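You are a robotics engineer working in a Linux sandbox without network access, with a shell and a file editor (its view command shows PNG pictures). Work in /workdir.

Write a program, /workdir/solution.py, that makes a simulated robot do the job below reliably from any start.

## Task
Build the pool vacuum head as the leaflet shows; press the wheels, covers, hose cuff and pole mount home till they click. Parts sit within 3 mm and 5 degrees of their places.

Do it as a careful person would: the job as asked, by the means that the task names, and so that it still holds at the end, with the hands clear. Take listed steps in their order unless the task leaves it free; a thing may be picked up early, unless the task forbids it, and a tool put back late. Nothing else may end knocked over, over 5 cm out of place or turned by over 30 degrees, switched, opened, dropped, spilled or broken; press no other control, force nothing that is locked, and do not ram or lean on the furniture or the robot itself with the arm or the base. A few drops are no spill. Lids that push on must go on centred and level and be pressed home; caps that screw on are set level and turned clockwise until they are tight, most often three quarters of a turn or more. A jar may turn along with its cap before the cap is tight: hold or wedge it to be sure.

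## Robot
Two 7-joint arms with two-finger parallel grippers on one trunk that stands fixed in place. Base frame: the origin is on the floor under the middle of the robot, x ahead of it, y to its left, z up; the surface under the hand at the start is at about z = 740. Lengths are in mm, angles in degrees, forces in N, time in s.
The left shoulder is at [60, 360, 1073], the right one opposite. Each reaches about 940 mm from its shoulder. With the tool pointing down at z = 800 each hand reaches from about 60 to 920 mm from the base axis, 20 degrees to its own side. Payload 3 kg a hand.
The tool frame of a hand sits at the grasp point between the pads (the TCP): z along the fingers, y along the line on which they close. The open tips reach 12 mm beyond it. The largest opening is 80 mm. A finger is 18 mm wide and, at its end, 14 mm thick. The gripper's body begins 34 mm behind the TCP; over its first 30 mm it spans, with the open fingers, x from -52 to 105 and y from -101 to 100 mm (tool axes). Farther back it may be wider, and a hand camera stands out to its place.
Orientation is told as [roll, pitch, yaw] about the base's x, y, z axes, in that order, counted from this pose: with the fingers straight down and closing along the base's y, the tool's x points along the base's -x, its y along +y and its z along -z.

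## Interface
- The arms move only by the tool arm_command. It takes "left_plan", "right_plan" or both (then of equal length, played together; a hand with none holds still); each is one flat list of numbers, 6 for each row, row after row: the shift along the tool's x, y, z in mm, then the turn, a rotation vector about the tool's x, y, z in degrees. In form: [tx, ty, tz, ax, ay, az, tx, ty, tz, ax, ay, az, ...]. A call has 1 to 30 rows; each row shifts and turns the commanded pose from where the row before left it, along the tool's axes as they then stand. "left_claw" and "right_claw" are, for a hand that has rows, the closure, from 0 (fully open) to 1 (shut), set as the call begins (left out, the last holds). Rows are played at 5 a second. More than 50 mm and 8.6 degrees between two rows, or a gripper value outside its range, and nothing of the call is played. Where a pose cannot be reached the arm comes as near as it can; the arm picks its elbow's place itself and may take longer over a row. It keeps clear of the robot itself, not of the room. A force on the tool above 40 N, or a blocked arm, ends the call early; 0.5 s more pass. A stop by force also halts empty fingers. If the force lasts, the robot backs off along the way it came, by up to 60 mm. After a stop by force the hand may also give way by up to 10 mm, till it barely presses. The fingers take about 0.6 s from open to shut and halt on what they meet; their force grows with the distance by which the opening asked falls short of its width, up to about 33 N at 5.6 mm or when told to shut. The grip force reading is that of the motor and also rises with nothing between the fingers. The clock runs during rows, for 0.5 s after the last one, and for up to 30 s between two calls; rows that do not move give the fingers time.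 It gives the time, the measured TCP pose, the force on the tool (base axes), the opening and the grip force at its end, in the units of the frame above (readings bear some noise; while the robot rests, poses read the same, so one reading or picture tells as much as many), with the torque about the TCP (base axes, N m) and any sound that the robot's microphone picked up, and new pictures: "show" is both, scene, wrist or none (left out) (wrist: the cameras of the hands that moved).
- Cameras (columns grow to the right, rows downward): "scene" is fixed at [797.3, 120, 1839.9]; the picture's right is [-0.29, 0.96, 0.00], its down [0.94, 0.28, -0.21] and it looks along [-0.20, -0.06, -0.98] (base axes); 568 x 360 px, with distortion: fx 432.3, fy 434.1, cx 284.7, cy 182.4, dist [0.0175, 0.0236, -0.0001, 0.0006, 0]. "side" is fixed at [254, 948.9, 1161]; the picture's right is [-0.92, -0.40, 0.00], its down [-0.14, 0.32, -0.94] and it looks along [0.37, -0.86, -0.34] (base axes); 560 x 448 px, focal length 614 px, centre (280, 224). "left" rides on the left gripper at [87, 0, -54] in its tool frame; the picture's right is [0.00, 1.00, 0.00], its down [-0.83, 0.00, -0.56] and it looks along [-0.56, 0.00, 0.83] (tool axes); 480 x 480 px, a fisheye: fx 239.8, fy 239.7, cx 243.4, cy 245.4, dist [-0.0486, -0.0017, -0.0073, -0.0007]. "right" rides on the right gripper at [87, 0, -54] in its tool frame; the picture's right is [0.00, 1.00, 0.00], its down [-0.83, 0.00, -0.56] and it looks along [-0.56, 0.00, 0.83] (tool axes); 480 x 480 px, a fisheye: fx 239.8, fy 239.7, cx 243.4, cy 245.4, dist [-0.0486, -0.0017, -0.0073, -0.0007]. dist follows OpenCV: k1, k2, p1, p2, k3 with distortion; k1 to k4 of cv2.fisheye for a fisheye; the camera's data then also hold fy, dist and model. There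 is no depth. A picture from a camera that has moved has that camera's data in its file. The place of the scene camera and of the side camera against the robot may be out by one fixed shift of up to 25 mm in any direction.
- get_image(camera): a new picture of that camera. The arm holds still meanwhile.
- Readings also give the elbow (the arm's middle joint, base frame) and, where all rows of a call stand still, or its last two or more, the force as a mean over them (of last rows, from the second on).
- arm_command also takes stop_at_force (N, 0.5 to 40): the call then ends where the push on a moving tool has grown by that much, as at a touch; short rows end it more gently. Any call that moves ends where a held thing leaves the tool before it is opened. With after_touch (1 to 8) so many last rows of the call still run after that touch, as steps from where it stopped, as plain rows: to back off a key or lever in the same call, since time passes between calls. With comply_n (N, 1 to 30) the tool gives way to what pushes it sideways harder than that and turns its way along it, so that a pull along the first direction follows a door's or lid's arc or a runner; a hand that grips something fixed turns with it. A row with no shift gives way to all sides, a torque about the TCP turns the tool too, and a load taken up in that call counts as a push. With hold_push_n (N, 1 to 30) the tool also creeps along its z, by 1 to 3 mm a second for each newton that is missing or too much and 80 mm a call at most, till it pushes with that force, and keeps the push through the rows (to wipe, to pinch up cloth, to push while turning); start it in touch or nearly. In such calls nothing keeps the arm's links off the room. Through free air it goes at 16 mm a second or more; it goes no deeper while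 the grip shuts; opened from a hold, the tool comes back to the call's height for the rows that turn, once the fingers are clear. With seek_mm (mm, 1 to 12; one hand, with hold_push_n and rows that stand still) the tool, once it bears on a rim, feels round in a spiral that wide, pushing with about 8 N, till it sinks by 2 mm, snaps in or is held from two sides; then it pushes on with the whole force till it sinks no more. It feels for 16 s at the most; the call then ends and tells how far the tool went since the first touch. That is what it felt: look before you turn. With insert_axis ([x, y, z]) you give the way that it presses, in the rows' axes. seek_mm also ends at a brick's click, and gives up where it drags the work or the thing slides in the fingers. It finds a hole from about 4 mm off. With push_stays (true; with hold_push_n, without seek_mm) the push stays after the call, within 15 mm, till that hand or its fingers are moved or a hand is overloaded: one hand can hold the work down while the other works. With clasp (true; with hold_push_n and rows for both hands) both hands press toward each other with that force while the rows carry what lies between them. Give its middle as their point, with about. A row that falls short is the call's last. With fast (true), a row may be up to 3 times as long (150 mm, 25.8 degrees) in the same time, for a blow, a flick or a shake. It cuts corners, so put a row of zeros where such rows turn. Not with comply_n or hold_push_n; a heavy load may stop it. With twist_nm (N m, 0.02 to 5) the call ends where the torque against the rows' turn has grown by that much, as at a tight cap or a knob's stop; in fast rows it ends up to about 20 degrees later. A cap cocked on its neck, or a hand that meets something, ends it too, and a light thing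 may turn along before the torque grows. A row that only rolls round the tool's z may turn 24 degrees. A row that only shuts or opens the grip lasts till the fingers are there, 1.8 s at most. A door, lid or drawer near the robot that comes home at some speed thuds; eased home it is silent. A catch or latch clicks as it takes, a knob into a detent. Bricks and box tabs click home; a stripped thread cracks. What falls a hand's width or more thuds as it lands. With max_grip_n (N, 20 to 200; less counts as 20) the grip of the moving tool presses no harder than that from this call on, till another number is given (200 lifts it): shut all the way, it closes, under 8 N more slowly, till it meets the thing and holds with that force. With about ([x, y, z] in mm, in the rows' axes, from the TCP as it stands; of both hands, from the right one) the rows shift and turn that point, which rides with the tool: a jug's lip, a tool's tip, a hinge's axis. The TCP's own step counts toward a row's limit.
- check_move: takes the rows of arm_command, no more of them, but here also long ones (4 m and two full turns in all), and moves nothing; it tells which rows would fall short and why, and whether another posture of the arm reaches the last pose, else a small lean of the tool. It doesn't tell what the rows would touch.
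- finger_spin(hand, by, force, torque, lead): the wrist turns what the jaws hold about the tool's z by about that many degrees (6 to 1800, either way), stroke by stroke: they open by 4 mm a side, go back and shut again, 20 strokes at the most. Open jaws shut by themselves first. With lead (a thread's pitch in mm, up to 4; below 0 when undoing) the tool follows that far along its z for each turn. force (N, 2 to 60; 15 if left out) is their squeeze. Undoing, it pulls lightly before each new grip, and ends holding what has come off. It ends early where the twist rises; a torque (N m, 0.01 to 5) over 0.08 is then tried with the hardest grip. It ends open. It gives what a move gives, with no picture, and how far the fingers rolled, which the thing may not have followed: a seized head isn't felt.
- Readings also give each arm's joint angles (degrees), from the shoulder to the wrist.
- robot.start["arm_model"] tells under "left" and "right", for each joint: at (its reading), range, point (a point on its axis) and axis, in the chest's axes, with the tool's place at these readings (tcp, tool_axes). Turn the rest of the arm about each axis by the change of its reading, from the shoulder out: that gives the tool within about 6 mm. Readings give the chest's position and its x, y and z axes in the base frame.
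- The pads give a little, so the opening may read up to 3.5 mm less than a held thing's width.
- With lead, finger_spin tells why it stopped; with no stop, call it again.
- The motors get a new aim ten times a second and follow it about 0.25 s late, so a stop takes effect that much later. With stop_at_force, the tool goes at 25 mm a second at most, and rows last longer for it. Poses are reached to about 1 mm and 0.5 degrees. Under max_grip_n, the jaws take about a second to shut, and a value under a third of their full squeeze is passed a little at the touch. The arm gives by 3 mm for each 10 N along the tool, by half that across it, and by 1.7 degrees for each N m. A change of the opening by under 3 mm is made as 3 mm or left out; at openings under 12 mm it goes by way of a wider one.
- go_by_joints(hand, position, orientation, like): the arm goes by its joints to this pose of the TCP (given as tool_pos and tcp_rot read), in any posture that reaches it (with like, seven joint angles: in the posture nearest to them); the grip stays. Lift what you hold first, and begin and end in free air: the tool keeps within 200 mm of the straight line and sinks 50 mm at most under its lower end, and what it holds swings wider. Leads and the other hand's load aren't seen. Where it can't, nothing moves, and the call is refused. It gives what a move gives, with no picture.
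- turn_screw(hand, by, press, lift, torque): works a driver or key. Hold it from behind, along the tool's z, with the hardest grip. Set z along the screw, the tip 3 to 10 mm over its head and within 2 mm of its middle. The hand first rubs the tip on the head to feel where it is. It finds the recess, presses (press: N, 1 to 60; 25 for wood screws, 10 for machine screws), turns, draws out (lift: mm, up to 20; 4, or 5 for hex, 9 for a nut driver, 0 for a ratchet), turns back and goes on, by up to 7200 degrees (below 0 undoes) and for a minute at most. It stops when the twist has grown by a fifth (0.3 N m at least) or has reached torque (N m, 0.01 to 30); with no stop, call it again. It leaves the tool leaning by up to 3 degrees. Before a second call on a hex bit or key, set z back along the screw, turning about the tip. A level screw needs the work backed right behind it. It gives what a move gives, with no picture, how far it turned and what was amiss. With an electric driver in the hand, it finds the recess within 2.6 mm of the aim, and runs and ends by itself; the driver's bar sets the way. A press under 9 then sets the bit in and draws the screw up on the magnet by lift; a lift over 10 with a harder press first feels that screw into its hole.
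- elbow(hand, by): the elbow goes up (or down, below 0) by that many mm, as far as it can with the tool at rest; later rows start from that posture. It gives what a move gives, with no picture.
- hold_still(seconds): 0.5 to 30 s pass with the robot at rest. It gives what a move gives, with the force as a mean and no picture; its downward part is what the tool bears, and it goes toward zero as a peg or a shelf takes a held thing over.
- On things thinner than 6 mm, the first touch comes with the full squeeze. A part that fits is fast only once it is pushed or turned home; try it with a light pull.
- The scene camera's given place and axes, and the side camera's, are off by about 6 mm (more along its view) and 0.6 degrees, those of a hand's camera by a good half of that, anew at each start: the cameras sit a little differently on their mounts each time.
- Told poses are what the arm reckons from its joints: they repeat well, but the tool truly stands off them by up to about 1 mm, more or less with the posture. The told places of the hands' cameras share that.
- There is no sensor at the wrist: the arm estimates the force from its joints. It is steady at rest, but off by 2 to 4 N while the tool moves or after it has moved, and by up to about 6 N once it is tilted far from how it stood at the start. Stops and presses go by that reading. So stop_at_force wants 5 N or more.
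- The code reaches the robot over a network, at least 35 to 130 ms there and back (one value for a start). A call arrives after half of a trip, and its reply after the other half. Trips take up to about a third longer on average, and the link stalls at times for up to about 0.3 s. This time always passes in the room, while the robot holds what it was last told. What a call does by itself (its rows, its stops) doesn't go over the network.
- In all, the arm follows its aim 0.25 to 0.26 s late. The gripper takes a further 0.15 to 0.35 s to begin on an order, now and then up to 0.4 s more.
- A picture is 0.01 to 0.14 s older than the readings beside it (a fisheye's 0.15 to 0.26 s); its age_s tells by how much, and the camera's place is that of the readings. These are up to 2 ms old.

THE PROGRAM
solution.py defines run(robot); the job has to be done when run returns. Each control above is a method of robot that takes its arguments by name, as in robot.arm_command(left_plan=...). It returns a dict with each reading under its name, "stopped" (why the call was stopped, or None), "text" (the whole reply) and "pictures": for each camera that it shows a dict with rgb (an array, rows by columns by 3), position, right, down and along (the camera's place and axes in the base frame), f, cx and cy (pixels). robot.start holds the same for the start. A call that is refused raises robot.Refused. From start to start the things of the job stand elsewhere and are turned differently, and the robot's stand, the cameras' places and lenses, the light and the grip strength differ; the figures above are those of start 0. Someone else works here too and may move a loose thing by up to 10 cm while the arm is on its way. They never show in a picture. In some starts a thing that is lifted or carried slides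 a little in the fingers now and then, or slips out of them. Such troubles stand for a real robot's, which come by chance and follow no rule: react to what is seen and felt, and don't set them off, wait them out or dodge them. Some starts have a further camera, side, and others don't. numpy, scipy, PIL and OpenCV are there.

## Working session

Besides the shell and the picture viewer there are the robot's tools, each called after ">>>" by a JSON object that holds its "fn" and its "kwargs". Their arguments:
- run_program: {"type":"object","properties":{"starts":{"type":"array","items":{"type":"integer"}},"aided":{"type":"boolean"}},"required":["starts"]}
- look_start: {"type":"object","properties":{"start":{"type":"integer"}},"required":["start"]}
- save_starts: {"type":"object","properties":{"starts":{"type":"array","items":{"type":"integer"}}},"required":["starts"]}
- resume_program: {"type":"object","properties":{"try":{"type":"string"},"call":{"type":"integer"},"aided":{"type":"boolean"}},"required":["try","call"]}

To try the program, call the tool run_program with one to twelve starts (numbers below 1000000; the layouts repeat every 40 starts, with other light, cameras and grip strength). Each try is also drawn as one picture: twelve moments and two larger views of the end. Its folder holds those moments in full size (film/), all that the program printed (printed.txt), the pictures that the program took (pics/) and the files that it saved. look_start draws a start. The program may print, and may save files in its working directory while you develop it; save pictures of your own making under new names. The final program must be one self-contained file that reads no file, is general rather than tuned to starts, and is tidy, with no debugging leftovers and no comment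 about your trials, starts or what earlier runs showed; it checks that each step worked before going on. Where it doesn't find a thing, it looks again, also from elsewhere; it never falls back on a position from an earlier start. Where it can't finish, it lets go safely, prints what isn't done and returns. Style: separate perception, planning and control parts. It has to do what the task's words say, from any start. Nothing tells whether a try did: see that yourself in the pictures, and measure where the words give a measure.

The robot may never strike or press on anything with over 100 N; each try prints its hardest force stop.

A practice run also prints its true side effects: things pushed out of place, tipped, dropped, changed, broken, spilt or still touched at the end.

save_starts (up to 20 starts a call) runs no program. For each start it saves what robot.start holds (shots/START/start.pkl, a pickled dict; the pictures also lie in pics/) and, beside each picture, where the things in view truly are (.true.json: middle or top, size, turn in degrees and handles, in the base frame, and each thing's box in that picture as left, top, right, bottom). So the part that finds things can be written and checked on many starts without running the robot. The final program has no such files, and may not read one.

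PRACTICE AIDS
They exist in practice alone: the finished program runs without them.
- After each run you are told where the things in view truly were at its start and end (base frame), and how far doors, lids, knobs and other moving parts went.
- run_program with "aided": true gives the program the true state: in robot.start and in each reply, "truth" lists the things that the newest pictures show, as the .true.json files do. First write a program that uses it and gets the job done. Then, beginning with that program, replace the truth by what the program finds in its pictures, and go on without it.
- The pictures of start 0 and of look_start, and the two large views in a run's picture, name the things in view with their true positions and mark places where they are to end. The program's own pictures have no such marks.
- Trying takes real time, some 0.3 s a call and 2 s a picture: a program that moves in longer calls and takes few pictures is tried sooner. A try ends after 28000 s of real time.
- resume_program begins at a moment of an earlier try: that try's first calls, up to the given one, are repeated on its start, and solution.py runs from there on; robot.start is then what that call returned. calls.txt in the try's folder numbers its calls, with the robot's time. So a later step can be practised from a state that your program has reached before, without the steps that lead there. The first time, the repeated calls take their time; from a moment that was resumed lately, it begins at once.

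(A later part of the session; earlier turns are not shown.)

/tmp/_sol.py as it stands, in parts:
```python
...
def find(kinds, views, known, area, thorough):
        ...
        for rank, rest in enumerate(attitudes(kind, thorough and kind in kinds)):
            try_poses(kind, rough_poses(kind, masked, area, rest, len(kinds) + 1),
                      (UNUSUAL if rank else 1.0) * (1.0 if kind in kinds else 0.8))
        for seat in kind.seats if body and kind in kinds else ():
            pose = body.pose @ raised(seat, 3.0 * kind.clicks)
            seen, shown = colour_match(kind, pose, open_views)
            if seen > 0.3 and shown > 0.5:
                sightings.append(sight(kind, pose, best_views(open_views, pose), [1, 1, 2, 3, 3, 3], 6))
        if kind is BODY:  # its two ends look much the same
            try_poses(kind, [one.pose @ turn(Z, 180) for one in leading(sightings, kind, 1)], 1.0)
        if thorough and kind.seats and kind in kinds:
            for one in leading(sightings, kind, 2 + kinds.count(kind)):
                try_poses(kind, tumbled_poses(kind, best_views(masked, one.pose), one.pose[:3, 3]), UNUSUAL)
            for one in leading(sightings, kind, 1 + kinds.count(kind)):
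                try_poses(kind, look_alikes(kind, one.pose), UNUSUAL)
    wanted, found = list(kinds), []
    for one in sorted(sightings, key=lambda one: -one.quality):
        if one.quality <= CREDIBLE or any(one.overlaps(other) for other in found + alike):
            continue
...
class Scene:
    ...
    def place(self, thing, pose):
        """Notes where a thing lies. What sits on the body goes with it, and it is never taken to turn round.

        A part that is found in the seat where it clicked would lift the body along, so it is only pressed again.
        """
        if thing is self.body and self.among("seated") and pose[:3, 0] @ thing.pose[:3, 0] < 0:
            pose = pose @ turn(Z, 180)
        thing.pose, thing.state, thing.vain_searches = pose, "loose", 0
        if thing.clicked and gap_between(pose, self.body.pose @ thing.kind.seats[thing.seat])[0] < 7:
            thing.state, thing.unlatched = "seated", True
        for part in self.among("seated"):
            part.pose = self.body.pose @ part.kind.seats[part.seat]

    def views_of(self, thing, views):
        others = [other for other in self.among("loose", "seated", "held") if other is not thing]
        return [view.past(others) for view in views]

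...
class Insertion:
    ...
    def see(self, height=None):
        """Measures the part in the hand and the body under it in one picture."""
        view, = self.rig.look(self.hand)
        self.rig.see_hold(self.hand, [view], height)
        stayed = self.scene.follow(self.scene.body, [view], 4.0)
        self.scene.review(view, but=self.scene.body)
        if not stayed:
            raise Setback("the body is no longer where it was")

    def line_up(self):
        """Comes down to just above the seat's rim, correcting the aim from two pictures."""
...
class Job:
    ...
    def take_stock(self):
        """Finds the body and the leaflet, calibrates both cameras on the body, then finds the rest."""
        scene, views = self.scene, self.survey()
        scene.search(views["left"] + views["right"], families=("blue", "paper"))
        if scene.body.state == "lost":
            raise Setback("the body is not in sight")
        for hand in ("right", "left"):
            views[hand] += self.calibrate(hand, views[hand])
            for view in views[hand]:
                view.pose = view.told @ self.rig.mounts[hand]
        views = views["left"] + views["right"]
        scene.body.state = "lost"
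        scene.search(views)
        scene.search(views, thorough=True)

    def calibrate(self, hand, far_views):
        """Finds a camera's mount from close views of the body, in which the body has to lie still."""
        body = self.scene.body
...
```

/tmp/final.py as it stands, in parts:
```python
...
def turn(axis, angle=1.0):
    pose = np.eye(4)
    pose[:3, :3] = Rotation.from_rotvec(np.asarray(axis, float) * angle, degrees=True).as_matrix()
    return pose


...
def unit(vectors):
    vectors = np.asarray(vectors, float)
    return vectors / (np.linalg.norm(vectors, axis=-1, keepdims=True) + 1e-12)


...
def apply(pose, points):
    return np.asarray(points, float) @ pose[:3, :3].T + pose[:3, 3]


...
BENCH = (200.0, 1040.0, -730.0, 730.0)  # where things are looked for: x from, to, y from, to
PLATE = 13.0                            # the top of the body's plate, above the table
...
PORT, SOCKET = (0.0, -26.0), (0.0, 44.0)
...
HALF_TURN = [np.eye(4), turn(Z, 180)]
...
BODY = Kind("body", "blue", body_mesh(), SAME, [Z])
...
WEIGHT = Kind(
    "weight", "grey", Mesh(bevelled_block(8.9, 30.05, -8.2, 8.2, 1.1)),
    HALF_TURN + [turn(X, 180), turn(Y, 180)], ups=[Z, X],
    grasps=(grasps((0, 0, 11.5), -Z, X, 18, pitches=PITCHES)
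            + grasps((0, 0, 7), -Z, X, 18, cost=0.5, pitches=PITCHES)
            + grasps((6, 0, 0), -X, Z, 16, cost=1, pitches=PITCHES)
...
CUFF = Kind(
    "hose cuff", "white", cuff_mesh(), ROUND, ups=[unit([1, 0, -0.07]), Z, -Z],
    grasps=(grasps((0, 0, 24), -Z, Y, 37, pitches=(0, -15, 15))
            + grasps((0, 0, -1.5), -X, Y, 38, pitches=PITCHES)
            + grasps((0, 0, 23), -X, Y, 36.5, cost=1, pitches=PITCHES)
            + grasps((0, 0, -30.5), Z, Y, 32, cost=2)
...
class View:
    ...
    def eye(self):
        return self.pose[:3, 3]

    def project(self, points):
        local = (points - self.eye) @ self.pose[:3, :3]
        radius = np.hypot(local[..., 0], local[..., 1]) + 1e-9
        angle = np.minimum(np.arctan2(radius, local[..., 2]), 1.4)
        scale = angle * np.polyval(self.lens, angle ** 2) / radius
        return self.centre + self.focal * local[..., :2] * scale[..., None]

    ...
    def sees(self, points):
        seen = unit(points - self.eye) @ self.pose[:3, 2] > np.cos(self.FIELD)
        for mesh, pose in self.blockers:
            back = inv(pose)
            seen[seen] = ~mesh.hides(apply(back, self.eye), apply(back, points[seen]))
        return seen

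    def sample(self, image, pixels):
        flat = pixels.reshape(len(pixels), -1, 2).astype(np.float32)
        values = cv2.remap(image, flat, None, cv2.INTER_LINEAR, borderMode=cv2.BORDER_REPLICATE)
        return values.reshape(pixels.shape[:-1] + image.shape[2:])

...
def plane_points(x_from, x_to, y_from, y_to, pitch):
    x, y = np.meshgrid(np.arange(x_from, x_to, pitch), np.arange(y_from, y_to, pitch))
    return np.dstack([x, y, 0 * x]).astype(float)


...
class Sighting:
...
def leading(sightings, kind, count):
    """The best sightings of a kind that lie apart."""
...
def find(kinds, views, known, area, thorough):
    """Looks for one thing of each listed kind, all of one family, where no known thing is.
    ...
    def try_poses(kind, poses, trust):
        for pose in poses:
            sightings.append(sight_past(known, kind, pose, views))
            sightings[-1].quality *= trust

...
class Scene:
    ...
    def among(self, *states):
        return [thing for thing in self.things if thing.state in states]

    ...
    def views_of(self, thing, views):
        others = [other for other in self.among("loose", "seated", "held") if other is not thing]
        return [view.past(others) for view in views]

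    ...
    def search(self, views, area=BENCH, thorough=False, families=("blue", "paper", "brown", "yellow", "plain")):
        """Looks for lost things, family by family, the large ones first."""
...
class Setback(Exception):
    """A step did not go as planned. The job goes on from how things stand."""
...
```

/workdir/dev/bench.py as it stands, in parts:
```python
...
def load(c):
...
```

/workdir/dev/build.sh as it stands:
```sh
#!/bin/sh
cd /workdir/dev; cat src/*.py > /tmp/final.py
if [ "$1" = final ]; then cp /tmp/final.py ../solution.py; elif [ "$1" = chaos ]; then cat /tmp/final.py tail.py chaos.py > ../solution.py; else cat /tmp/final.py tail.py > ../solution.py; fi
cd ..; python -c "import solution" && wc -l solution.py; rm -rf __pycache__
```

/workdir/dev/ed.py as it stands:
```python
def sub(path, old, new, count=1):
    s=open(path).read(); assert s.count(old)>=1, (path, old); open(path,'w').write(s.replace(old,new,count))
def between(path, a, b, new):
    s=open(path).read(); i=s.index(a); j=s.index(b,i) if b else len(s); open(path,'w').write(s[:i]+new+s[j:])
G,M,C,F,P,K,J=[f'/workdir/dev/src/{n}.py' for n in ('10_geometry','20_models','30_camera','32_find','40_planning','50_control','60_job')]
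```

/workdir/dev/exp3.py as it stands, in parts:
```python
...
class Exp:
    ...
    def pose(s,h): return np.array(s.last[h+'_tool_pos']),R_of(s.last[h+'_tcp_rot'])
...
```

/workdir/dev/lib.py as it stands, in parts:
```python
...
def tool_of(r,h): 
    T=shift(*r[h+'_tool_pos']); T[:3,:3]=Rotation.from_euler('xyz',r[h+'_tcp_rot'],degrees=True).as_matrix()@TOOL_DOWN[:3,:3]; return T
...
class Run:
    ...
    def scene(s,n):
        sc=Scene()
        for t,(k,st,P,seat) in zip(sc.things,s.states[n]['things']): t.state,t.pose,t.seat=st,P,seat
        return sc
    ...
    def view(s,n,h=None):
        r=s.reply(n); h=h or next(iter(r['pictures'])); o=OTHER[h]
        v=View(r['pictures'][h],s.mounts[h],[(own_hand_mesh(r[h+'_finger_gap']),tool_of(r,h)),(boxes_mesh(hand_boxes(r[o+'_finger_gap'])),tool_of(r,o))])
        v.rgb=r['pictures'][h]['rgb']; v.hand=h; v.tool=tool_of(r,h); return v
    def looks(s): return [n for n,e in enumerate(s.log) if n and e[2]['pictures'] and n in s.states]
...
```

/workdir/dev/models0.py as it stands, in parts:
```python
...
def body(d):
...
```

>>> {"fn": "run_program", "kwargs": {"starts": [214], "aided": false}}

```text
start 214: the program ran to its end; ended at 224 s after 90 calls; force stops 0; side effects: none; picture: runs/035_start214/film.png
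truly, at the start (base frame, mm): vacuum head body middle [582.0, -13.0, 755.0], turned -172.0 degrees; ballast weight middle [747.0, 135.0, 748.0], turned 105.0 degrees; ballast weight middle [797.0, -48.0, 748.0], turned 105.0 degrees; ballast weight middle [547.0, -248.0, 748.0], turned -37.0 degrees; ballast weight middle [662.0, -353.0, 748.0], turned -62.0 degrees; wheel middle [537.0, 441.0, 754.0], turned -130.0 degrees; wheel middle [417.0, 252.0, 754.0], turned 52.0 degrees; wheel middle [601.0, 146.0, 754.0], turned -108.0 degrees; wheel middle [776.0, 444.0, 754.0], turned 159.0 degrees; weight cover middle [809.0, -234.0, 750.0], turned -91.0 degrees; weight cover middle [573.0, -449.0, 750.0], turned -2.0 degrees; hose cuff middle [488.0, 132.0, 761.0], turned -11.0 degrees; pole mount middle [793.0, 247.0, 754.0], turned 135.0 degrees; wheel holder middle [640.0, 305.0, 758.0], turned -90.0 degrees
truly, at the end (base frame, mm): vacuum head body middle [581.0, -14.0, 755.0], turned -172.0 degrees; ballast weight middle [747.0, 135.0, 748.0], turned 105.0 degrees; ballast weight middle [797.0, -48.0, 748.0], turned 105.0 degrees; ballast weight middle [547.0, -248.0, 748.0], turned -37.0 degrees; ballast weight middle [662.0, -353.0, 748.0], turned -62.0 degrees; wheel middle [537.0, 441.0, 754.0], turned -130.0 degrees; wheel middle [417.0, 252.0, 754.0], turned 52.0 degrees; wheel middle [601.0, 146.0, 754.0], turned -108.0 degrees; wheel middle [696.0, 49.0, 763.0], turned -172.0 degrees; weight cover middle [809.0, -234.0, 750.0], turned -91.0 degrees; weight cover middle [573.0, -449.0, 750.0], turned -2.0 degrees; hose cuff middle [488.0, 132.0, 761.0], turned -11.0 degrees; pole mount middle [793.0, 247.0, 754.0], turned 135.0 degrees
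Not fitted: 3 x wheel, 4 x weight, 2 x cover, 1 x hose cuff, 1 x pole mount.
```

```bash
cd /workdir; cp /tmp/final_034.py solution.py; grep -v "SETBACK stop" runs/035_start214/trace.txt | grep -E "BODY|find body|follow body|PICK|INSERT|mount [0-9]|HANDOVER" | cut -c1-150
```

```text
  37.5 #26     find body 1  ['body 582 -14 741 up -0.0 -0.0 1.0 q0.68']
  37.5 #26     BODY yaw -172
  51.3 #32     mount 5 1.43 1.49 3.39 0.37 0.03 0.11 misfit 0.9
  67.5 #39     mount 5 0.78 4.30 1.05 0.15 -0.06 -0.16 misfit 1.2
  67.5 #39     find body 1  ['body 583 -13 740 up 0.0 0.0 1.0 q0.69']
  67.5 #39     BODY yaw 8
  67.5 #39     find wheel 10  ['weight 547 -248 748 up -0.0 -0.0 1.0 q0.78', 'weight 797 -49 748 up 0.0 -0.0 1.0 q0.77', 'pole mount 793 245 754 up 0.
  67.5 #39  PICK wheel left cost 9.2
 115.7 #48  HANDOVER left cost 8.9
 130.8 #54     BODY yaw 8
 130.8 #54     follow body 1 True q0.60 582.3 -12.8 740.0 d -0.8 0.2 -0.1 0.2deg 
 135.4 #56     BODY yaw 8
 135.4 #56     follow body 1 True q0.61 583.1 -12.7 740.1 d 0.8 0.1 0.1 0.1deg 
 135.4 #56  PICK wheel right cost 10.0
 152.7 #59     BODY yaw 8
 152.7 #59     follow body 1 True q0.71 582.6 -13.1 740.0 d -0.5 -0.4 -0.1 0.2deg 
 156.1 #61     BODY yaw 8
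 156.1 #61     follow body 1 True q0.72 582.5 -13.3 740.0 d -0.2 -0.2 -0.0 0.0deg 
 165.7 #65  HANDOVER right cost 8.0
 190.4 #76  INSERT left seat 3 cost 0.8 lean 0
 199.4 #80     BODY yaw 8
 199.4 #80     follow body 1 True q0.67 581.7 -15.4 739.9 d -0.8 -2.2 -0.1 0.1deg 
 202.6 #82     BODY yaw 8
 202.6 #82     follow body 1 True q0.65 581.9 -15.2 740.1 d 0.3 0.2 0.2 0.1deg 
 220.7 #89     BODY yaw 8
 220.7 #89     follow body 1 True q0.69 581.5 -15.6 739.8 d -0.4 -0.4 -0.3 0.1deg 
```

```bash
cd /workdir/dev; cat > t11.py <<'E'
from lib import *
R=Run('035_start214'); V=[R.view(n) for n in R.looks() if n<=39]
old=sight_past
def sp(known,kind,pose,views):
    o=old(known,kind,pose,views); f=lambda P:(P[:2,3].round(),np.degrees(np.arctan2(P[1,0],P[0,0])).round()); print(f(pose),'->',f(o.pose),round(o.quality,2)); return o
sight_past=sp
find([BODY],V,[],np.array(BENCH),False)
E
python3 t11.py
cat > t12.py <<'E'
from lib import *
hole=np.array([[x,y+PORT[1],PLATE] for x in(-5,0,5) for y in(-5,0,5)],float)
out=[]
for folder in sys.argv[2:]:
    R=Run(folder); L=R.looks(); first=min(n for n in R.states if R.scene(n).among('loose')[2:])
    b0=R.scene(first).body.pose
    for n in L:
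        sc=R.scene(n); r=R.log[n][2]
        if any(t.kind is CUFF for t in sc.among('seated')): break
        h=next(iter(r['pictures'])); eye=np.array(r['pictures'][h]['position']); b=b0 if n<=first else sc.body.pose
        k=sum(t.kind is WEIGHT for t in sc.among('seated'))
        if not (n<=first or (k==4 and not sc.among('held') and np.linalg.norm(tool_of(r,h)[:2,3]-b[:2,3])<130 and eye[2]>900)): continue
        v=R.view(n,h)
        for flip in (0,180):
            P=[apply(b@turn(Z,flip+a),hole) for a in (0,180)]
            w=sc.views_of(sc.body,[v])[0]
            if all(w.sees(p).all() for p in P) and not flip:
                out.append((folder,n,n<=first,np.linalg.norm(v.eye-b[:3,3]),unit(v.eye-b[:3,3])[2],*[w.sample(w.colours['blue'],w.project(p)).mean() for p in P]))
pickle.dump(out,open(sys.argv[1],'wb'))
E
L=($(ls -d ../runs/02[5678]_* ../runs/03[03]_* | xargs -n1 basename)); n=${#L[@]}
OMP_NUM_THREADS=1 timeout 500 python3 t12.py /tmp/a.pkl ${L[@]:0:n/2} & OMP_NUM_THREADS=1 timeout 500 python3 t12.py /tmp/b.pkl ${L[@]:n/2}; wait
python3 - <<'E'
import pickle,numpy as np
o=pickle.load(open('/tmp/a.pkl','rb'))+pickle.load(open('/tmp/b.pkl','rb'))
print(len({r[0] for r in o}),'runs')
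for name,f in (('stock close',lambda r:r[2] and r[3]<260),('stock far',lambda r:r[2] and r[3]>=260),('before covers',lambda r:not r[2])):
    a=np.array([r[5:] for r in o if f(r)]); print(name,len(a),'blue at port',np.percentile(a[:,0],[0,50,90,99,100]).round(2),'at mirror',np.percentile(a[:,1],[0,1,10,50]).round(2),'port-mirror',np.percentile(a[:,0]-a[:,1],[50,90,99,100]).round(2))
E
```

```text
50 runs
stock close 300 blue at port [0.   0.   0.   0.   0.03] at mirror [1. 1. 1. 1.] port-mirror [-1.   -1.   -1.   -0.97]
stock far 462 blue at port [0.   0.67 1.   1.   1.  ] at mirror [1. 1. 1. 1.] port-mirror [-0.33  0.    0.    0.  ]
before covers 438 blue at port [0.   0.   0.11 0.35 0.49] at mirror [0.   0.81 1.   1.  ] port-mirror [-1.   -0.87 -0.54  0.  ]
```

```bash
cd /workdir/dev; sed -i 's/^sight_past=sp/import lib; lib.sight_past=sp/' t11.py; python3 t11.py; python3 - <<'E'
from ed import *
sub(F,'''        if thing is self.body and self.among("seated") and pose[:3, 0] @ thing.pose[:3, 0] < 0:
''','''        if thing is self.body and thing.pose is not None and pose[:3, 0] @ thing.pose[:3, 0] < 0:
''')
sub(F,'''    def views_of(self, thing, views):
''','''    def orient_body(self, views):
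        """The body's two ends look much the same; the hole of its port tells which way round it lies."""
        body, hole = self.body, plane_points(-5, 6, -5, 6, 5).reshape(-1, 3) + (*PORT, PLATE)
        places = apply(body.pose, np.vstack([hole, hole * (-1, -1, 1)]))
        blue = [view.sample(view.colours["blue"], view.project(places)).reshape(2, -1).mean(1)
                for view in self.views_of(body, views) if view.sees(places).all()]
        if sum(here - opposite for here, opposite in blue) > 0.5:
            body.pose = body.pose @ turn(Z, 180)
            for part in self.among("seated"):
                part.seat = len(part.kind.seats) - 1 - part.seat

    def views_of(self, thing, views):
''')
sub(F,'''        if kind is BODY:  # its two ends look much the same
            try_poses(kind, [one.pose @ turn(Z, 180) for one in leading(sightings, kind, 1)], 1.0)
''','''        if kind is BODY:  # its two ends look much the same
            try_poses(kind, [one.pose @ twin for one in leading(sightings, kind, 1) for twin in HALF_TURN], 1.0)
''')
sub(J,'''        scene.search(views, thorough=True)

    def calibrate''','''        scene.search(views, thorough=True)
        scene.orient_body(views)

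    def calibrate''')
sub(J,'''                raise Setback("the body is no longer where it was")
            doubtful =''','''                raise Setback("the body is no longer where it was")
            scene.orient_body(views)
            doubtful =''')
E
cat > t13.py <<'E'
from lib import *
R=Run('035_start214'); V=[R.view(n) for n in R.looks() if n<=39]
yaw=lambda P:np.degrees(np.arctan2(P[1,0],P[0,0])).round()
o=find([BODY],V,[],np.array(BENCH),False)[0]; print('find',yaw(o.pose),o.quality)
for a in (0,180):
    sc=R.scene(60); sc.body.pose=sc.body.pose@turn(Z,a); sc.orient_body(V); print(a,yaw(sc.body.pose))
R=Run('033_start200'); n=[n for n in R.looks() if 345<n<357]; V=[R.view(k) for k in n]; sc=R.scene(n[-1]); b=sc.body.pose.copy()
seats=[t.seat for t in sc.among('seated')]
sc.body.pose=b@turn(Z,180)
for t in sc.among('seated'): t.seat=len(t.kind.seats)-1-t.seat
print(max(np.abs((sc.body.pose@t.kind.seats[t.seat]-t.pose)[:3,3]).max() for t in sc.among('seated')))
sc.orient_body(V); print(n,yaw(b),yaw(sc.body.pose),seats==[t.seat for t in sc.among('seated')])
E
python3 t13.py
```

```text
(array([600., -10.]), np.float64(10.0)) -> (array([585., -25.]), np.float64(8.0)) 0.38
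(array([600., -10.]), np.float64(-170.0)) -> (array([585., -24.]), np.float64(-172.0)) 0.37
(array([600., -10.]), np.float64(180.0)) -> (array([583., -13.]), np.float64(-172.0)) 0.64
(array([600., -10.]), np.float64(0.0)) -> (array([583., -13.]), np.float64(8.0)) 0.56
(array([600., -10.]), np.float64(20.0)) -> (array([583., -13.]), np.float64(8.0)) 0.56
(array([600., -10.]), np.float64(-160.0)) -> (array([583., -13.]), np.float64(-172.0)) 0.64
(array([564., -18.]), np.float64(10.0)) -> (array([583., -13.]), np.float64(8.0)) 0.56
(array([564., -18.]), np.float64(-170.0)) -> (array([583., -13.]), np.float64(-172.0)) 0.66
(array([564., -18.]), np.float64(180.0)) -> (array([583., -13.]), np.float64(-172.0)) 0.66
(array([564., -18.]), np.float64(0.0)) -> (array([583., -13.]), np.float64(8.0)) 0.56
(array([564., -18.]), np.float64(20.0)) -> (array([583., -13.]), np.float64(8.0)) 0.56
(array([564., -18.]), np.float64(-160.0)) -> (array([583., -13.]), np.float64(-172.0)) 0.66
(array([583., -13.]), np.float64(8.0)) -> (array([583., -13.]), np.float64(8.0)) 0.69
find -172.0 0.8202680094836236
0 -172.0
180 -172.0
0.0
[350, 352, 354, 356] 84.0 84.0 True
```

```bash
cd /workdir/dev; ./build.sh final; cp ../solution.py /tmp/final_036.py; cp -r src /tmp/src_036; md5sum ../solution.py; grep -nE "CHAOS|trace|pickle|open\(|truth" ../solution.py; awk 'length>120' ../solution.py | wc -l
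```

```text
2186 solution.py
b7cb8f1a6d95685aab9b377a463285dc  ../solution.py
0
```

>>> {"fn": "run_program", "kwargs": {"starts": [214,217,218,219,220,221,222,223,224,225,226,227], "aided": false}}

```text
start 214: the program ran to its end; ended at 986 s after 445 calls; force stops 0; side effects: none; picture: runs/036_start214/film.png
truly, at the start (base frame, mm): vacuum head body middle [582.0, -13.0, 755.0], turned -172.0 degrees; ballast weight middle [747.0, 135.0, 748.0], turned 105.0 degrees; ballast weight middle [797.0, -48.0, 748.0], turned 105.0 degrees; ballast weight middle [547.0, -248.0, 748.0], turned -37.0 degrees; ballast weight middle [662.0, -353.0, 748.0], turned -62.0 degrees; wheel middle [537.0, 441.0, 754.0], turned -130.0 degrees; wheel middle [417.0, 252.0, 754.0], turned 52.0 degrees; wheel middle [601.0, 146.0, 754.0], turned -108.0 degrees; wheel middle [776.0, 444.0, 754.0], turned 159.0 degrees; weight cover middle [809.0, -234.0, 750.0], turned -91.0 degrees; weight cover middle [573.0, -449.0, 750.0], turned -2.0 degrees; hose cuff middle [488.0, 132.0, 761.0], turned -11.0 degrees; pole mount middle [793.0, 247.0, 754.0], turned 135.0 degrees; wheel holder middle [640.0, 305.0, 758.0], turned -90.0 degrees
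truly, at the end (base frame, mm): vacuum head body middle [587.0, -10.0, 755.0], turned -171.0 degrees; ballast weight middle [649.0, 32.0, 761.0], turned 9.0 degrees; ballast weight middle [515.0, 12.0, 761.0], turned -172.0 degrees; ballast weight middle [524.0, -53.0, 761.0], turned 9.0 degrees; ballast weight middle [659.0, -33.0, 761.0], turned 9.0 degrees; wheel middle [473.0, -74.0, 763.0], turned -171.0 degrees; wheel middle [459.0, 17.0, 763.0], turned -171.0 degrees; wheel middle [701.0, 53.0, 763.0], turned -171.0 degrees; wheel middle [714.0, -38.0, 763.0], turned -172.0 degrees; weight cover middle [520.0, -21.0, 763.0], turned 9.0 degrees; weight cover middle [654.0, 0.0, 763.0], turned 9.0 degrees; hose cuff middle [583.0, 15.0, 783.0], turned 66.0 degrees; pole mount middle [593.0, -54.0, 803.0], turned 9.0 degrees
Setback: the pole mount slipped out of the fingers.
Setback: the pole mount slipped out of the fingers.
The vacuum head is built.

start 217: the program ran to its end; ended at 997 s after 451 calls; force stops 0; side effects: none; picture: runs/036_start217/film.png
truly, at the start (base frame, mm): vacuum head body middle [651.0, 120.0, 755.0], turned -89.0 degrees; ballast weight middle [577.0, -295.0, 748.0], turned 137.0 degrees; ballast weight middle [632.0, -173.0, 748.0], turned 148.0 degrees; ballast weight middle [724.0, -81.0, 748.0], turned 150.0 degrees; ballast weight middle [537.0, -226.0, 748.0], turned 94.0 degrees; wheel middle [784.0, 329.0, 754.0], turned -180.0 degrees; wheel middle [482.0, 162.0, 754.0], turned 174.0 degrees; wheel middle [519.0, 304.0, 754.0], turned -124.0 degrees; wheel middle [781.0, 195.0, 754.0], turned -94.0 degrees; weight cover middle [490.0, 5.0, 750.0], turned 170.0 degrees; weight cover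 middle [744.0, -244.0, 750.0], turned 137.0 degrees; hose cuff middle [918.0, 364.0, 761.0], turned 100.0 degrees; pole mount middle [693.0, 499.0, 754.0], turned 34.0 degrees; wheel holder middle [640.0, 355.0, 758.0], turned -90.0 degrees
truly, at the end (base frame, mm): vacuum head body middle [652.0, 114.0, 755.0], turned -89.0 degrees; ballast weight middle [687.0, 48.0, 761.0], turned -89.0 degrees; ballast weight middle [617.0, 182.0, 761.0], turned 91.0 degrees; ballast weight middle [685.0, 184.0, 761.0], turned 91.0 degrees; ballast weight middle [620.0, 46.0, 761.0], turned -89.0 degrees; wheel middle [701.0, -7.0, 763.0], turned -89.0 degrees; wheel middle [696.0, 237.0, 763.0], turned 91.0 degrees; wheel middle [609.0, -9.0, 763.0], turned -89.0 degrees; wheel middle [604.0, 235.0, 763.0], turned 92.0 degrees; weight cover middle [651.0, 182.0, 763.0], turned 91.0 degrees; weight cover middle [654.0, 46.0, 763.0], turned 91.0 degrees; hose cuff middle [626.0, 114.0, 783.0], turned 108.0 degrees; pole mount middle [696.0, 115.0, 803.0], turned -89.0 degrees
Setback: the weight can't be brought to its seat as it is.
Setback: the hose cuff is no longer where it was.
The vacuum head is built.

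start 218: the program ran to its end; ended at 869 s after 420 calls; force stops 0; side effects: none; picture: runs/036_start218/film.png
truly, at the start (base frame, mm): vacuum head body middle [584.0, -6.0, 755.0], turned -179.0 degrees; ballast weight middle [593.0, -556.0, 748.0], turned 160.0 degrees; ballast weight middle [679.0, -453.0, 748.0], turned 1.0 degrees; ballast weight middle [679.0, -287.0, 748.0], turned 59.0 degrees; ballast weight middle [514.0, -427.0, 748.0], turned 98.0 degrees; wheel middle [711.0, 156.0, 754.0], turned 39.0 degrees; wheel middle [709.0, 296.0, 754.0], turned -52.0 degrees; wheel middle [400.0, 161.0, 754.0], turned -114.0 degrees; wheel middle [820.0, 256.0, 754.0], turned 28.0 degrees; weight cover middle [462.0, -145.0, 750.0], turned 79.0 degrees; weight cover middle [647.0, -372.0, 750.0], turned 104.0 degrees; hose cuff middle [636.0, -166.0, 761.0], turned 49.0 degrees; pole mount middle [854.0, 139.0, 754.0], turned -142.0 degrees; wheel holder middle [590.0, 155.0, 758.0], turned -90.0 degrees; leaflet middle [930.0, -122.0, 873.0], turned -91.0 degrees
truly, at the end (base frame, mm): vacuum head body middle [596.0, -4.0, 755.0], turned -180.0 degrees; ballast weight middle [663.0, 30.0, 761.0], turned -180.0 degrees; ballast weight middle [527.0, 29.0, 761.0], turned 0.0 degrees; ballast weight middle [663.0, -37.0, 761.0], turned -180.0 degrees; ballast weight middle [527.0, -38.0, 761.0], turned -180.0 degrees; wheel middle [474.0, -51.0, 763.0], turned -179.0 degrees; wheel middle [718.0, -49.0, 763.0], turned -180.0 degrees; wheel middle [474.0, 41.0, 763.0], turned -180.0 degrees; wheel middle [718.0, 43.0, 763.0], turned -179.0 degrees; weight cover middle [528.0, -5.0, 763.0], turned -180.0 degrees;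 weight cover middle [664.0, -4.0, 763.0], turned -180.0 degrees; hose cuff middle [596.0, 22.0, 783.0], turned -118.0 degrees; pole mount middle [596.0, -48.0, 803.0], turned 1.0 degrees
Setback: the weight would not go in.
The vacuum head is built.

start 219: the program ran to its end; ended at 960 s after 437 calls; force stops 0; side effects: none; picture: runs/036_start219/film.png
truly, at the start (base frame, mm): vacuum head body middle [578.0, -54.0, 755.0], turned 37.0 degrees; ballast weight middle [807.0, -112.0, 748.0], turned -164.0 degrees; ballast weight middle [670.0, -278.0, 748.0], turned -16.0 degrees; ballast weight middle [447.0, -295.0, 748.0], turned -5.0 degrees; ballast weight middle [754.0, -276.0, 748.0], turned 99.0 degrees; wheel middle [813.0, 98.0, 754.0], turned 17.0 degrees; wheel middle [810.0, 10.0, 754.0], turned -95.0 degrees; wheel middle [812.0, 300.0, 754.0], turned -178.0 degrees; wheel middle [524.0, 319.0, 754.0], turned 101.0 degrees; weight cover middle [749.0, -395.0, 750.0], turned -91.0 degrees; weight cover middle [474.0, -441.0, 750.0], turned 106.0 degrees; hose cuff middle [511.0, 204.0, 761.0], turned -166.0 degrees; pole mount middle [728.0, 334.0, 754.0], turned 5.0 degrees; wheel holder middle [640.0, 205.0, 758.0], turned -90.0 degrees
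truly, at the end (base frame, mm): vacuum head body middle [574.0, -56.0, 755.0], turned 37.0 degrees; ballast weight middle [608.0, 12.0, 761.0], turned 38.0 degrees; ballast weight middle [649.0, -40.0, 761.0], turned -143.0 degrees; ballast weight middle [500.0, -69.0, 761.0], turned 37.0 degrees; ballast weight middle [541.0, -123.0, 761.0], turned 37.0 degrees; wheel middle [643.0, 55.0, 763.0], turned 38.0 degrees; wheel middle [449.0, -93.0, 763.0], turned -143.0 degrees; wheel middle [699.0, -18.0, 763.0], turned -143.0 degrees; wheel middle [505.0, -166.0, 763.0], turned -142.0 degrees; weight cover middle [520.0, -97.0, 763.0], turned 37.0 degrees; weight cover middle [628.0, -14.0, 763.0], turned -143.0 degrees; hose cuff middle [590.0, -76.0, 783.0], turned 83.0 degrees; pole mount middle [547.0, -21.0, 803.0], turned -143.0 degrees
Setback: the wheel is no longer where it was.
Setback: the weight would not go in.
The vacuum head is built.

start 220: the program ran to its end; ended at 919 s after 410 calls; force stops 0; side effects: none; picture: runs/036_start220/film.png
truly, at the start (base frame, mm): vacuum head body middle [642.0, 176.0, 755.0], turned -90.0 degrees; ballast weight middle [711.0, -151.0, 748.0], turned 39.0 degrees; ballast weight middle [505.0, 21.0, 748.0], turned -106.0 degrees; ballast weight middle [702.0, -44.0, 748.0], turned -102.0 degrees; ballast weight middle [530.0, 172.0, 748.0], turned -9.0 degrees; wheel middle [701.0, 547.0, 754.0], turned -34.0 degrees; wheel middle [638.0, 375.0, 768.0], turned -176.0 degrees; wheel middle [513.0, 524.0, 754.0], turned 163.0 degrees; wheel middle [428.0, 252.0, 754.0], turned 30.0 degrees; weight cover middle [737.0, -231.0, 750.0], turned -86.0 degrees; weight cover middle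 [771.0, -353.0, 750.0], turned -76.0 degrees; hose cuff middle [775.0, 216.0, 761.0], turned -179.0 degrees; pole mount middle [826.0, 435.0, 754.0], turned -47.0 degrees; wheel holder middle [637.0, 411.0, 758.0], turned -89.0 degrees
truly, at the end (base frame, mm): vacuum head body middle [644.0, 179.0, 755.0], turned -89.0 degrees; ballast weight middle [611.0, 111.0, 761.0], turned 91.0 degrees; ballast weight middle [609.0, 246.0, 761.0], turned 91.0 degrees; ballast weight middle [676.0, 247.0, 761.0], turned -89.0 degrees; ballast weight middle [678.0, 111.0, 761.0], turned -89.0 degrees; wheel middle [692.0, 58.0, 763.0], turned 91.0 degrees; wheel middle [689.0, 302.0, 763.0], turned 91.0 degrees; wheel middle [600.0, 57.0, 763.0], turned 91.0 degrees; wheel middle [597.0, 301.0, 763.0], turned -89.0 degrees; weight cover middle [643.0, 247.0, 763.0], turned -89.0 degrees; weight cover middle [645.0, 111.0, 763.0], turned 91.0 degrees; hose cuff middle [618.0, 179.0, 783.0], turned 94.0 degrees; pole mount middle [688.0, 180.0, 803.0], turned -89.0 degrees; wheel holder middle [637.0, 411.0, 758.0], turned -89.0 degrees
The vacuum head is built.

start 221: the program ran to its end; ended at 918 s after 419 calls; force stops 0; side effects: none; picture: runs/036_start221/film.png
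truly, at the start (base frame, mm): vacuum head body middle [676.0, 15.0, 755.0], turned 89.0 degrees; ballast weight middle [798.0, -318.0, 748.0], turned 86.0 degrees; ballast weight middle [807.0, -236.0, 748.0], turned -91.0 degrees; ballast weight middle [657.0, -273.0, 748.0], turned -156.0 degrees; ballast weight middle [656.0, -472.0, 748.0], turned -69.0 degrees; wheel middle [502.0, 69.0, 754.0], turned 46.0 degrees; wheel middle [814.0, 49.0, 754.0], turned -123.0 degrees; wheel middle [492.0, 268.0, 754.0], turned -114.0 degrees; wheel middle [793.0, 262.0, 754.0], turned 157.0 degrees; weight cover middle [474.0, -75.0, 750.0], turned -17.0 degrees; weight cover middle [645.0, -374.0, 750.0], turned -111.0 degrees; hose cuff middle [819.0, 120.0, 761.0], turned 179.0 degrees; pole mount middle [618.0, 383.0, 754.0], turned 16.0 degrees; wheel holder middle [640.0, 255.0, 758.0], turned -90.0 degrees
truly, at the end (base frame, mm): vacuum head body middle [681.0, 10.0, 755.0], turned 89.0 degrees; ballast weight middle [713.0, -57.0, 761.0], turned 89.0 degrees; ballast weight middle [645.0, -56.0, 761.0], turned 89.0 degrees; ballast weight middle [717.0, 78.0, 761.0], turned -91.0 degrees; ballast weight middle [648.0, 80.0, 761.0], turned -91.0 degrees; wheel middle [729.0, 132.0, 763.0], turned 89.0 degrees; wheel middle [637.0, 133.0, 763.0], turned 89.0 degrees; wheel middle [633.0, -111.0, 763.0], turned -91.0 degrees; wheel middle [725.0, -112.0, 763.0], turned -91.0 degrees; weight cover middle [682.0, 78.0, 763.0], turned -91.0 degrees; weight cover middle [680.0, -58.0, 763.0], turned 89.0 degrees; hose cuff middle [707.0, 10.0, 783.0], turned 135.0 degrees; pole mount middle [637.0, 11.0, 803.0], turned 89.0 degrees
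Setback: the wheel slipped out of the fingers.
Setback: the weight would not go in.
The vacuum head is built.

start 222: the program ran to its end; ended at 895 s after 400 calls; force stops 0; side effects: none; picture: runs/036_start222/film.png
truly, at the start (base frame, mm): vacuum head body middle [686.0, 15.0, 755.0], turned -97.0 degrees; ballast weight middle [642.0, -315.0, 748.0], turned 54.0 degrees; ballast weight middle [496.0, -137.0, 748.0], turned -96.0 degrees; ballast weight middle [542.0, -46.0, 748.0], turned 152.0 degrees; ballast weight middle [799.0, -224.0, 748.0], turned 166.0 degrees; wheel middle [665.0, 403.0, 754.0], turned 59.0 degrees; wheel middle [728.0, 282.0, 755.0], turned 4.0 degrees; wheel middle [500.0, 256.0, 754.0], turned -55.0 degrees; wheel middle [839.0, 396.0, 754.0], turned -21.0 degrees; weight cover middle [493.0, -279.0, 750.0], turned -49.0 degrees; weight cover middle [503.0, -440.0, 750.0], turned 151.0 degrees; hose cuff middle [467.0, 123.0, 761.0], turned 101.0 degrees; pole mount middle [758.0, 439.0, 754.0], turned 25.0 degrees; wheel holder middle [646.0, 262.0, 758.0], turned -95.0 degrees; leaflet middle [975.0, 86.0, 873.0], turned -76.0 degrees
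truly, at the end (base frame, mm): vacuum head body middle [690.0, 16.0, 755.0], turned -97.0 degrees; ballast weight middle [714.0, -55.0, 761.0], turned 83.0 degrees; ballast weight middle [664.0, 88.0, 761.0], turned 83.0 degrees; ballast weight middle [730.0, 79.0, 761.0], turned 83.0 degrees; ballast weight middle [648.0, -47.0, 761.0], turned -97.0 degrees; wheel middle [630.0, -100.0, 763.0], turned -97.0 degrees; wheel middle [721.0, -110.0, 763.0], turned 83.0 degrees; wheel middle [750.0, 132.0, 763.0], turned 84.0 degrees; wheel middle [658.0, 143.0, 763.0], turned 83.0 degrees; weight cover middle [682.0, -51.0, 763.0], turned 83.0 degrees; weight cover middle [698.0, 84.0, 763.0], turned -97.0 degrees; hose cuff middle [664.0, 19.0, 783.0], turned 82.0 degrees; pole mount middle [733.0, 11.0, 803.0], turned -97.0 degrees
Setback: the wheel is no longer where it was.
The vacuum head is built.

start 223: the program ran to its end; ended at 904 s after 411 calls; force stops 0; side effects: none; picture: runs/036_start223/film.png
truly, at the start (base frame, mm): vacuum head body middle [644.0, 123.0, 755.0], turned -91.0 degrees; ballast weight middle [512.0, 141.0, 748.0], turned -39.0 degrees; ballast weight middle [490.0, 6.0, 748.0], turned 140.0 degrees; ballast weight middle [505.0, -118.0, 748.0], turned 97.0 degrees; ballast weight middle [714.0, -92.0, 748.0], turned 152.0 degrees; wheel middle [640.0, 346.0, 764.0], turned 90.0 degrees; wheel middle [781.0, 287.0, 754.0], turned 123.0 degrees; wheel middle [869.0, 395.0, 754.0], turned 21.0 degrees; wheel middle [612.0, 482.0, 754.0], turned -103.0 degrees; weight cover middle [486.0, -210.0, 750.0], turned -75.0 degrees; weight cover middle [804.0, -283.0, 750.0], turned -2.0 degrees; hose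 cuff middle [436.0, 358.0, 761.0], turned -63.0 degrees; pole mount middle [784.0, 402.0, 754.0], turned -1.0 degrees; wheel holder middle [640.0, 355.0, 758.0], turned -90.0 degrees
truly, at the end (base frame, mm): vacuum head body middle [646.0, 122.0, 755.0], turned -91.0 degrees; ballast weight middle [681.0, 189.0, 761.0], turned 89.0 degrees; ballast weight middle [614.0, 190.0, 761.0], turned 89.0 degrees; ballast weight middle [610.0, 55.0, 761.0], turned -91.0 degrees; ballast weight middle [677.0, 54.0, 761.0], turned 89.0 degrees; wheel middle [690.0, -1.0, 763.0], turned -90.0 degrees; wheel middle [602.0, 245.0, 763.0], turned 89.0 degrees; wheel middle [694.0, 243.0, 763.0], turned -91.0 degrees; wheel middle [598.0, 1.0, 763.0], turned 89.0 degrees; weight cover middle [647.0, 190.0, 763.0], turned 89.0 degrees; weight cover middle [644.0, 54.0, 763.0], turned 89.0 degrees; hose cuff middle [620.0, 122.0, 783.0], turned 134.0 degrees; pole mount middle [690.0, 121.0, 803.0], turned -91.0 degrees
The vacuum head is built.

start 224: the program ran to its end; ended at 910 s after 426 calls; force stops 0; side effects: none; picture: runs/036_start224/film.png
truly, at the start (base frame, mm): vacuum head body middle [552.0, 124.0, 755.0], turned 179.0 degrees; ballast weight middle [429.0, -257.0, 748.0], turned 60.0 degrees; ballast weight middle [787.0, -22.0, 748.0], turned -163.0 degrees; ballast weight middle [627.0, -39.0, 748.0], turned -74.0 degrees; ballast weight middle [501.0, -443.0, 748.0], turned 114.0 degrees; wheel middle [519.0, 355.0, 754.0], turned -113.0 degrees; wheel middle [469.0, 271.0, 754.0], turned -27.0 degrees; wheel middle [598.0, 375.0, 754.0], turned -115.0 degrees; wheel middle [763.0, 191.0, 754.0], turned -21.0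 degrees; weight cover middle [363.0, -32.0, 750.0], turned 59.0 degrees; weight cover middle [686.0, -124.0, 750.0], turned -70.0 degrees; hose cuff middle [626.0, 460.0, 761.0], turned -42.0 degrees; pole mount middle [749.0, 289.0, 754.0], turned 30.0 degrees; wheel holder middle [590.0, 305.0, 758.0], turned -90.0 degrees
truly, at the end (base frame, mm): vacuum head body middle [556.0, 130.0, 755.0], turned 179.0 degrees; ballast weight middle [488.0, 164.0, 761.0], turned 179.0 degrees; ballast weight middle [487.0, 97.0, 761.0], turned 179.0 degrees; ballast weight middle [624.0, 161.0, 761.0], turned 179.0 degrees; ballast weight middle [623.0, 95.0, 761.0], turned 179.0 degrees; wheel middle [677.0, 81.0, 763.0], turned 179.0 degrees; wheel middle [435.0, 178.0, 763.0], turned 179.0 degrees; wheel middle [679.0, 173.0, 763.0], turned -1.0 degrees; wheel middle [433.0, 86.0, 763.0], turned 179.0 degrees; weight cover middle [488.0, 131.0, 763.0], turned 179.0 degrees; weight cover middle [624.0, 128.0, 763.0], turned -1.0 degrees; hose cuff middle [557.0, 156.0, 783.0], turned -16.0 degrees; pole mount middle [555.0, 86.0, 803.0], turned 179.0 degrees; wheel holder middle [590.0, 305.0, 758.0], turned -90.0 degrees
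Setback: the wheel can't be brought to its seat as it is.
The vacuum head is built.

start 225: the program ran to its end; ended at 1024 s after 450 calls; force stops 0; side effects: none; picture: runs/036_start225/film.png
truly, at the start (base frame, mm): vacuum head body middle [711.0, -41.0, 755.0], turned 97.0 degrees; ballast weight middle [502.0, 53.0, 748.0], turned -44.0 degrees; ballast weight middle [668.0, -258.0, 748.0], turned 171.0 degrees; ballast weight middle [700.0, -428.0, 748.0], turned 1.0 degrees; ballast weight middle [538.0, -135.0, 748.0], turned 100.0 degrees; wheel middle [517.0, 139.0, 754.0], turned 129.0 degrees; wheel middle [774.0, 191.0, 754.0], turned 46.0 degrees; wheel middle [871.0, 218.0, 754.0], turned 27.0 degrees; wheel middle [596.0, 361.0, 754.0], turned -10.0 degrees; weight cover middle [647.0, -343.0, 750.0], turned -83.0 degrees; weight cover middle [428.0, -116.0, 750.0], turned 9.0 degrees; hose cuff middle [760.0, 322.0, 761.0], turned 66.0 degrees; pole mount middle [455.0, 324.0, 754.0], turned -59.0 degrees; wheel holder middle [640.0, 255.0, 758.0], turned -90.0 degrees
truly, at the end (base frame, mm): vacuum head body middle [712.0, -41.0, 755.0], turned 96.0 degrees; ballast weight middle [738.0, 29.0, 761.0], turned 96.0 degrees; ballast weight middle [686.0, -112.0, 761.0], turned -84.0 degrees; ballast weight middle [753.0, -105.0, 761.0], turned 96.0 degrees; ballast weight middle [671.0, 24.0, 761.0], turned 96.0 degrees; wheel middle [654.0, 76.0, 763.0], turned 96.0 degrees; wheel middle [679.0, -167.0, 763.0], turned -84.0 degrees; wheel middle [745.0, 85.0, 763.0], turned -84.0 degrees; wheel middle [771.0, -157.0, 763.0], turned -83.0 degrees; weight cover middle [705.0, 27.0, 763.0], turned -84.0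 degrees; weight cover middle [719.0, -109.0, 763.0], turned -84.0 degrees; hose cuff middle [738.0, -38.0, 783.0], turned 50.0 degrees; pole mount middle [668.0, -46.0, 803.0], turned -84.0 degrees
Setback: the wheel slipped out of the fingers.
Setback: the weight slipped out of the fingers.
Setback: the way to the cover is not free.
Setback: the hose cuff slipped out of the fingers.
Setback: the hose cuff slipped out of the fingers.
Setback: the pole mount slipped out of the fingers.
The vacuum head is built.

start 226: the program ran to its end; ended at 924 s after 424 calls; force stops 0; side effects: none; picture: runs/036_start226/film.png
truly, at the start (base frame, mm): vacuum head body middle [591.0, 27.0, 755.0], turned -92.0 degrees; ballast weight middle [714.0, -60.0, 748.0], turned 32.0 degrees; ballast weight middle [442.0, 76.0, 748.0], turned 132.0 degrees; ballast weight middle [478.0, -220.0, 748.0], turned 118.0 degrees; ballast weight middle [658.0, -176.0, 748.0], turned -42.0 degrees; wheel middle [351.0, 193.0, 754.0], turned 88.0 degrees; wheel middle [404.0, 303.0, 754.0], turned -20.0 degrees; wheel middle [700.0, 381.0, 754.0], turned -24.0 degrees; wheel middle [804.0, 359.0, 754.0], turned 13.0 degrees; weight cover middle [599.0, -294.0, 750.0], turned -74.0 degrees; weight cover middle [732.0, -407.0, 750.0], turned -87.0 degrees; hose cuff middle [731.0, 86.0, 761.0], turned -33.0 degrees; pole mount middle [594.0, 456.0, 754.0], turned -86.0 degrees; wheel holder middle [590.0, 305.0, 758.0], turned -90.0 degrees
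truly, at the end (base frame, mm): vacuum head body middle [595.0, 28.0, 755.0], turned -92.0 degrees; ballast weight middle [564.0, 98.0, 761.0], turned 88.0 degrees; ballast weight middle [631.0, 94.0, 761.0], turned 88.0 degrees; ballast weight middle [559.0, -38.0, 761.0], turned -92.0 degrees; ballast weight middle [626.0, -41.0, 761.0], turned 88.0 degrees; wheel middle [647.0, 148.0, 763.0], turned 88.0 degrees; wheel middle [555.0, 152.0, 763.0], turned 88.0 degrees; wheel middle [544.0, -92.0, 763.0], turned -93.0 degrees; wheel middle [636.0, -96.0, 763.0], turned -93.0 degrees; weight cover middle [598.0, 96.0, 763.0], turned 88.0 degrees; weight cover middle [593.0, -40.0, 763.0], turned 88.0 degrees; hose cuff middle [569.0, 29.0, 783.0], turned 13.0 degrees; pole mount middle [639.0, 26.0, 803.0], turned 88.0 degrees; wheel holder middle [590.0, 305.0, 758.0], turned -90.0 degrees
Setback: the cover is no longer where it was.
The vacuum head is built.

start 227: the program ran to its end; ended at 987 s after 446 calls; force stops 0; side effects: none; picture: runs/036_start227/film.png
truly, at the start (base frame, mm): vacuum head body middle [704.0, 79.0, 755.0], turned -98.0 degrees; ballast weight middle [428.0, 41.0, 748.0], turned 13.0 degrees; ballast weight middle [787.0, -124.0, 748.0], turned -73.0 degrees; ballast weight middle [749.0, -185.0, 748.0], turned -119.0 degrees; ballast weight middle [778.0, -348.0, 748.0], turned 175.0 degrees; wheel middle [460.0, 279.0, 754.0], turned 19.0 degrees; wheel middle [751.0, 504.0, 754.0], turned 5.0 degrees; wheel middle [614.0, 485.0, 754.0], turned 13.0 degrees; wheel middle [551.0, 83.0, 754.0], turned 38.0 degrees; weight cover middle [483.0, -381.0, 750.0], turned -129.0 degrees; weight cover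 middle [616.0, -188.0, 750.0], turned -142.0 degrees; hose cuff middle [795.0, 339.0, 761.0], turned -77.0 degrees; pole mount middle [861.0, 457.0, 754.0], turned -56.0 degrees; wheel holder middle [640.0, 355.0, 758.0], turned -90.0 degrees
truly, at the end (base frame, mm): vacuum head body middle [708.0, 77.0, 755.0], turned -97.0 degrees; ballast weight middle [750.0, 140.0, 761.0], turned 83.0 degrees; ballast weight middle [682.0, 149.0, 761.0], turned -97.0 degrees; ballast weight middle [667.0, 14.0, 761.0], turned 83.0 degrees; ballast weight middle [734.0, 7.0, 761.0], turned 83.0 degrees; wheel middle [768.0, 193.0, 763.0], turned 83.0 degrees; wheel middle [649.0, -39.0, 763.0], turned -97.0 degrees; wheel middle [740.0, -49.0, 763.0], turned 83.0 degrees; wheel middle [677.0, 204.0, 763.0], turned -97.0 degrees; weight cover middle [716.0, 145.0, 763.0], turned 83.0 degrees; weight cover middle [701.0, 10.0, 763.0], turned -97.0 degrees; hose cuff middle [683.0, 80.0, 783.0], turned 67.0 degrees; pole mount middle [752.0, 72.0, 803.0], turned 83.0 degrees
Setback: the weight is no longer where it was.
Setback: the hose cuff has slid in the fingers.
Setback: the pole mount can't be made out in the fingers.
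Setback: the pole mount slipped out of the fingers.
The vacuum head is built.
```

```bash
md5sum /workdir/solution.py /tmp/final_036.py
```

```text
b7cb8f1a6d95685aab9b377a463285dc  /workdir/solution.py
b7cb8f1a6d95685aab9b377a463285dc  /tmp/final_036.py
```

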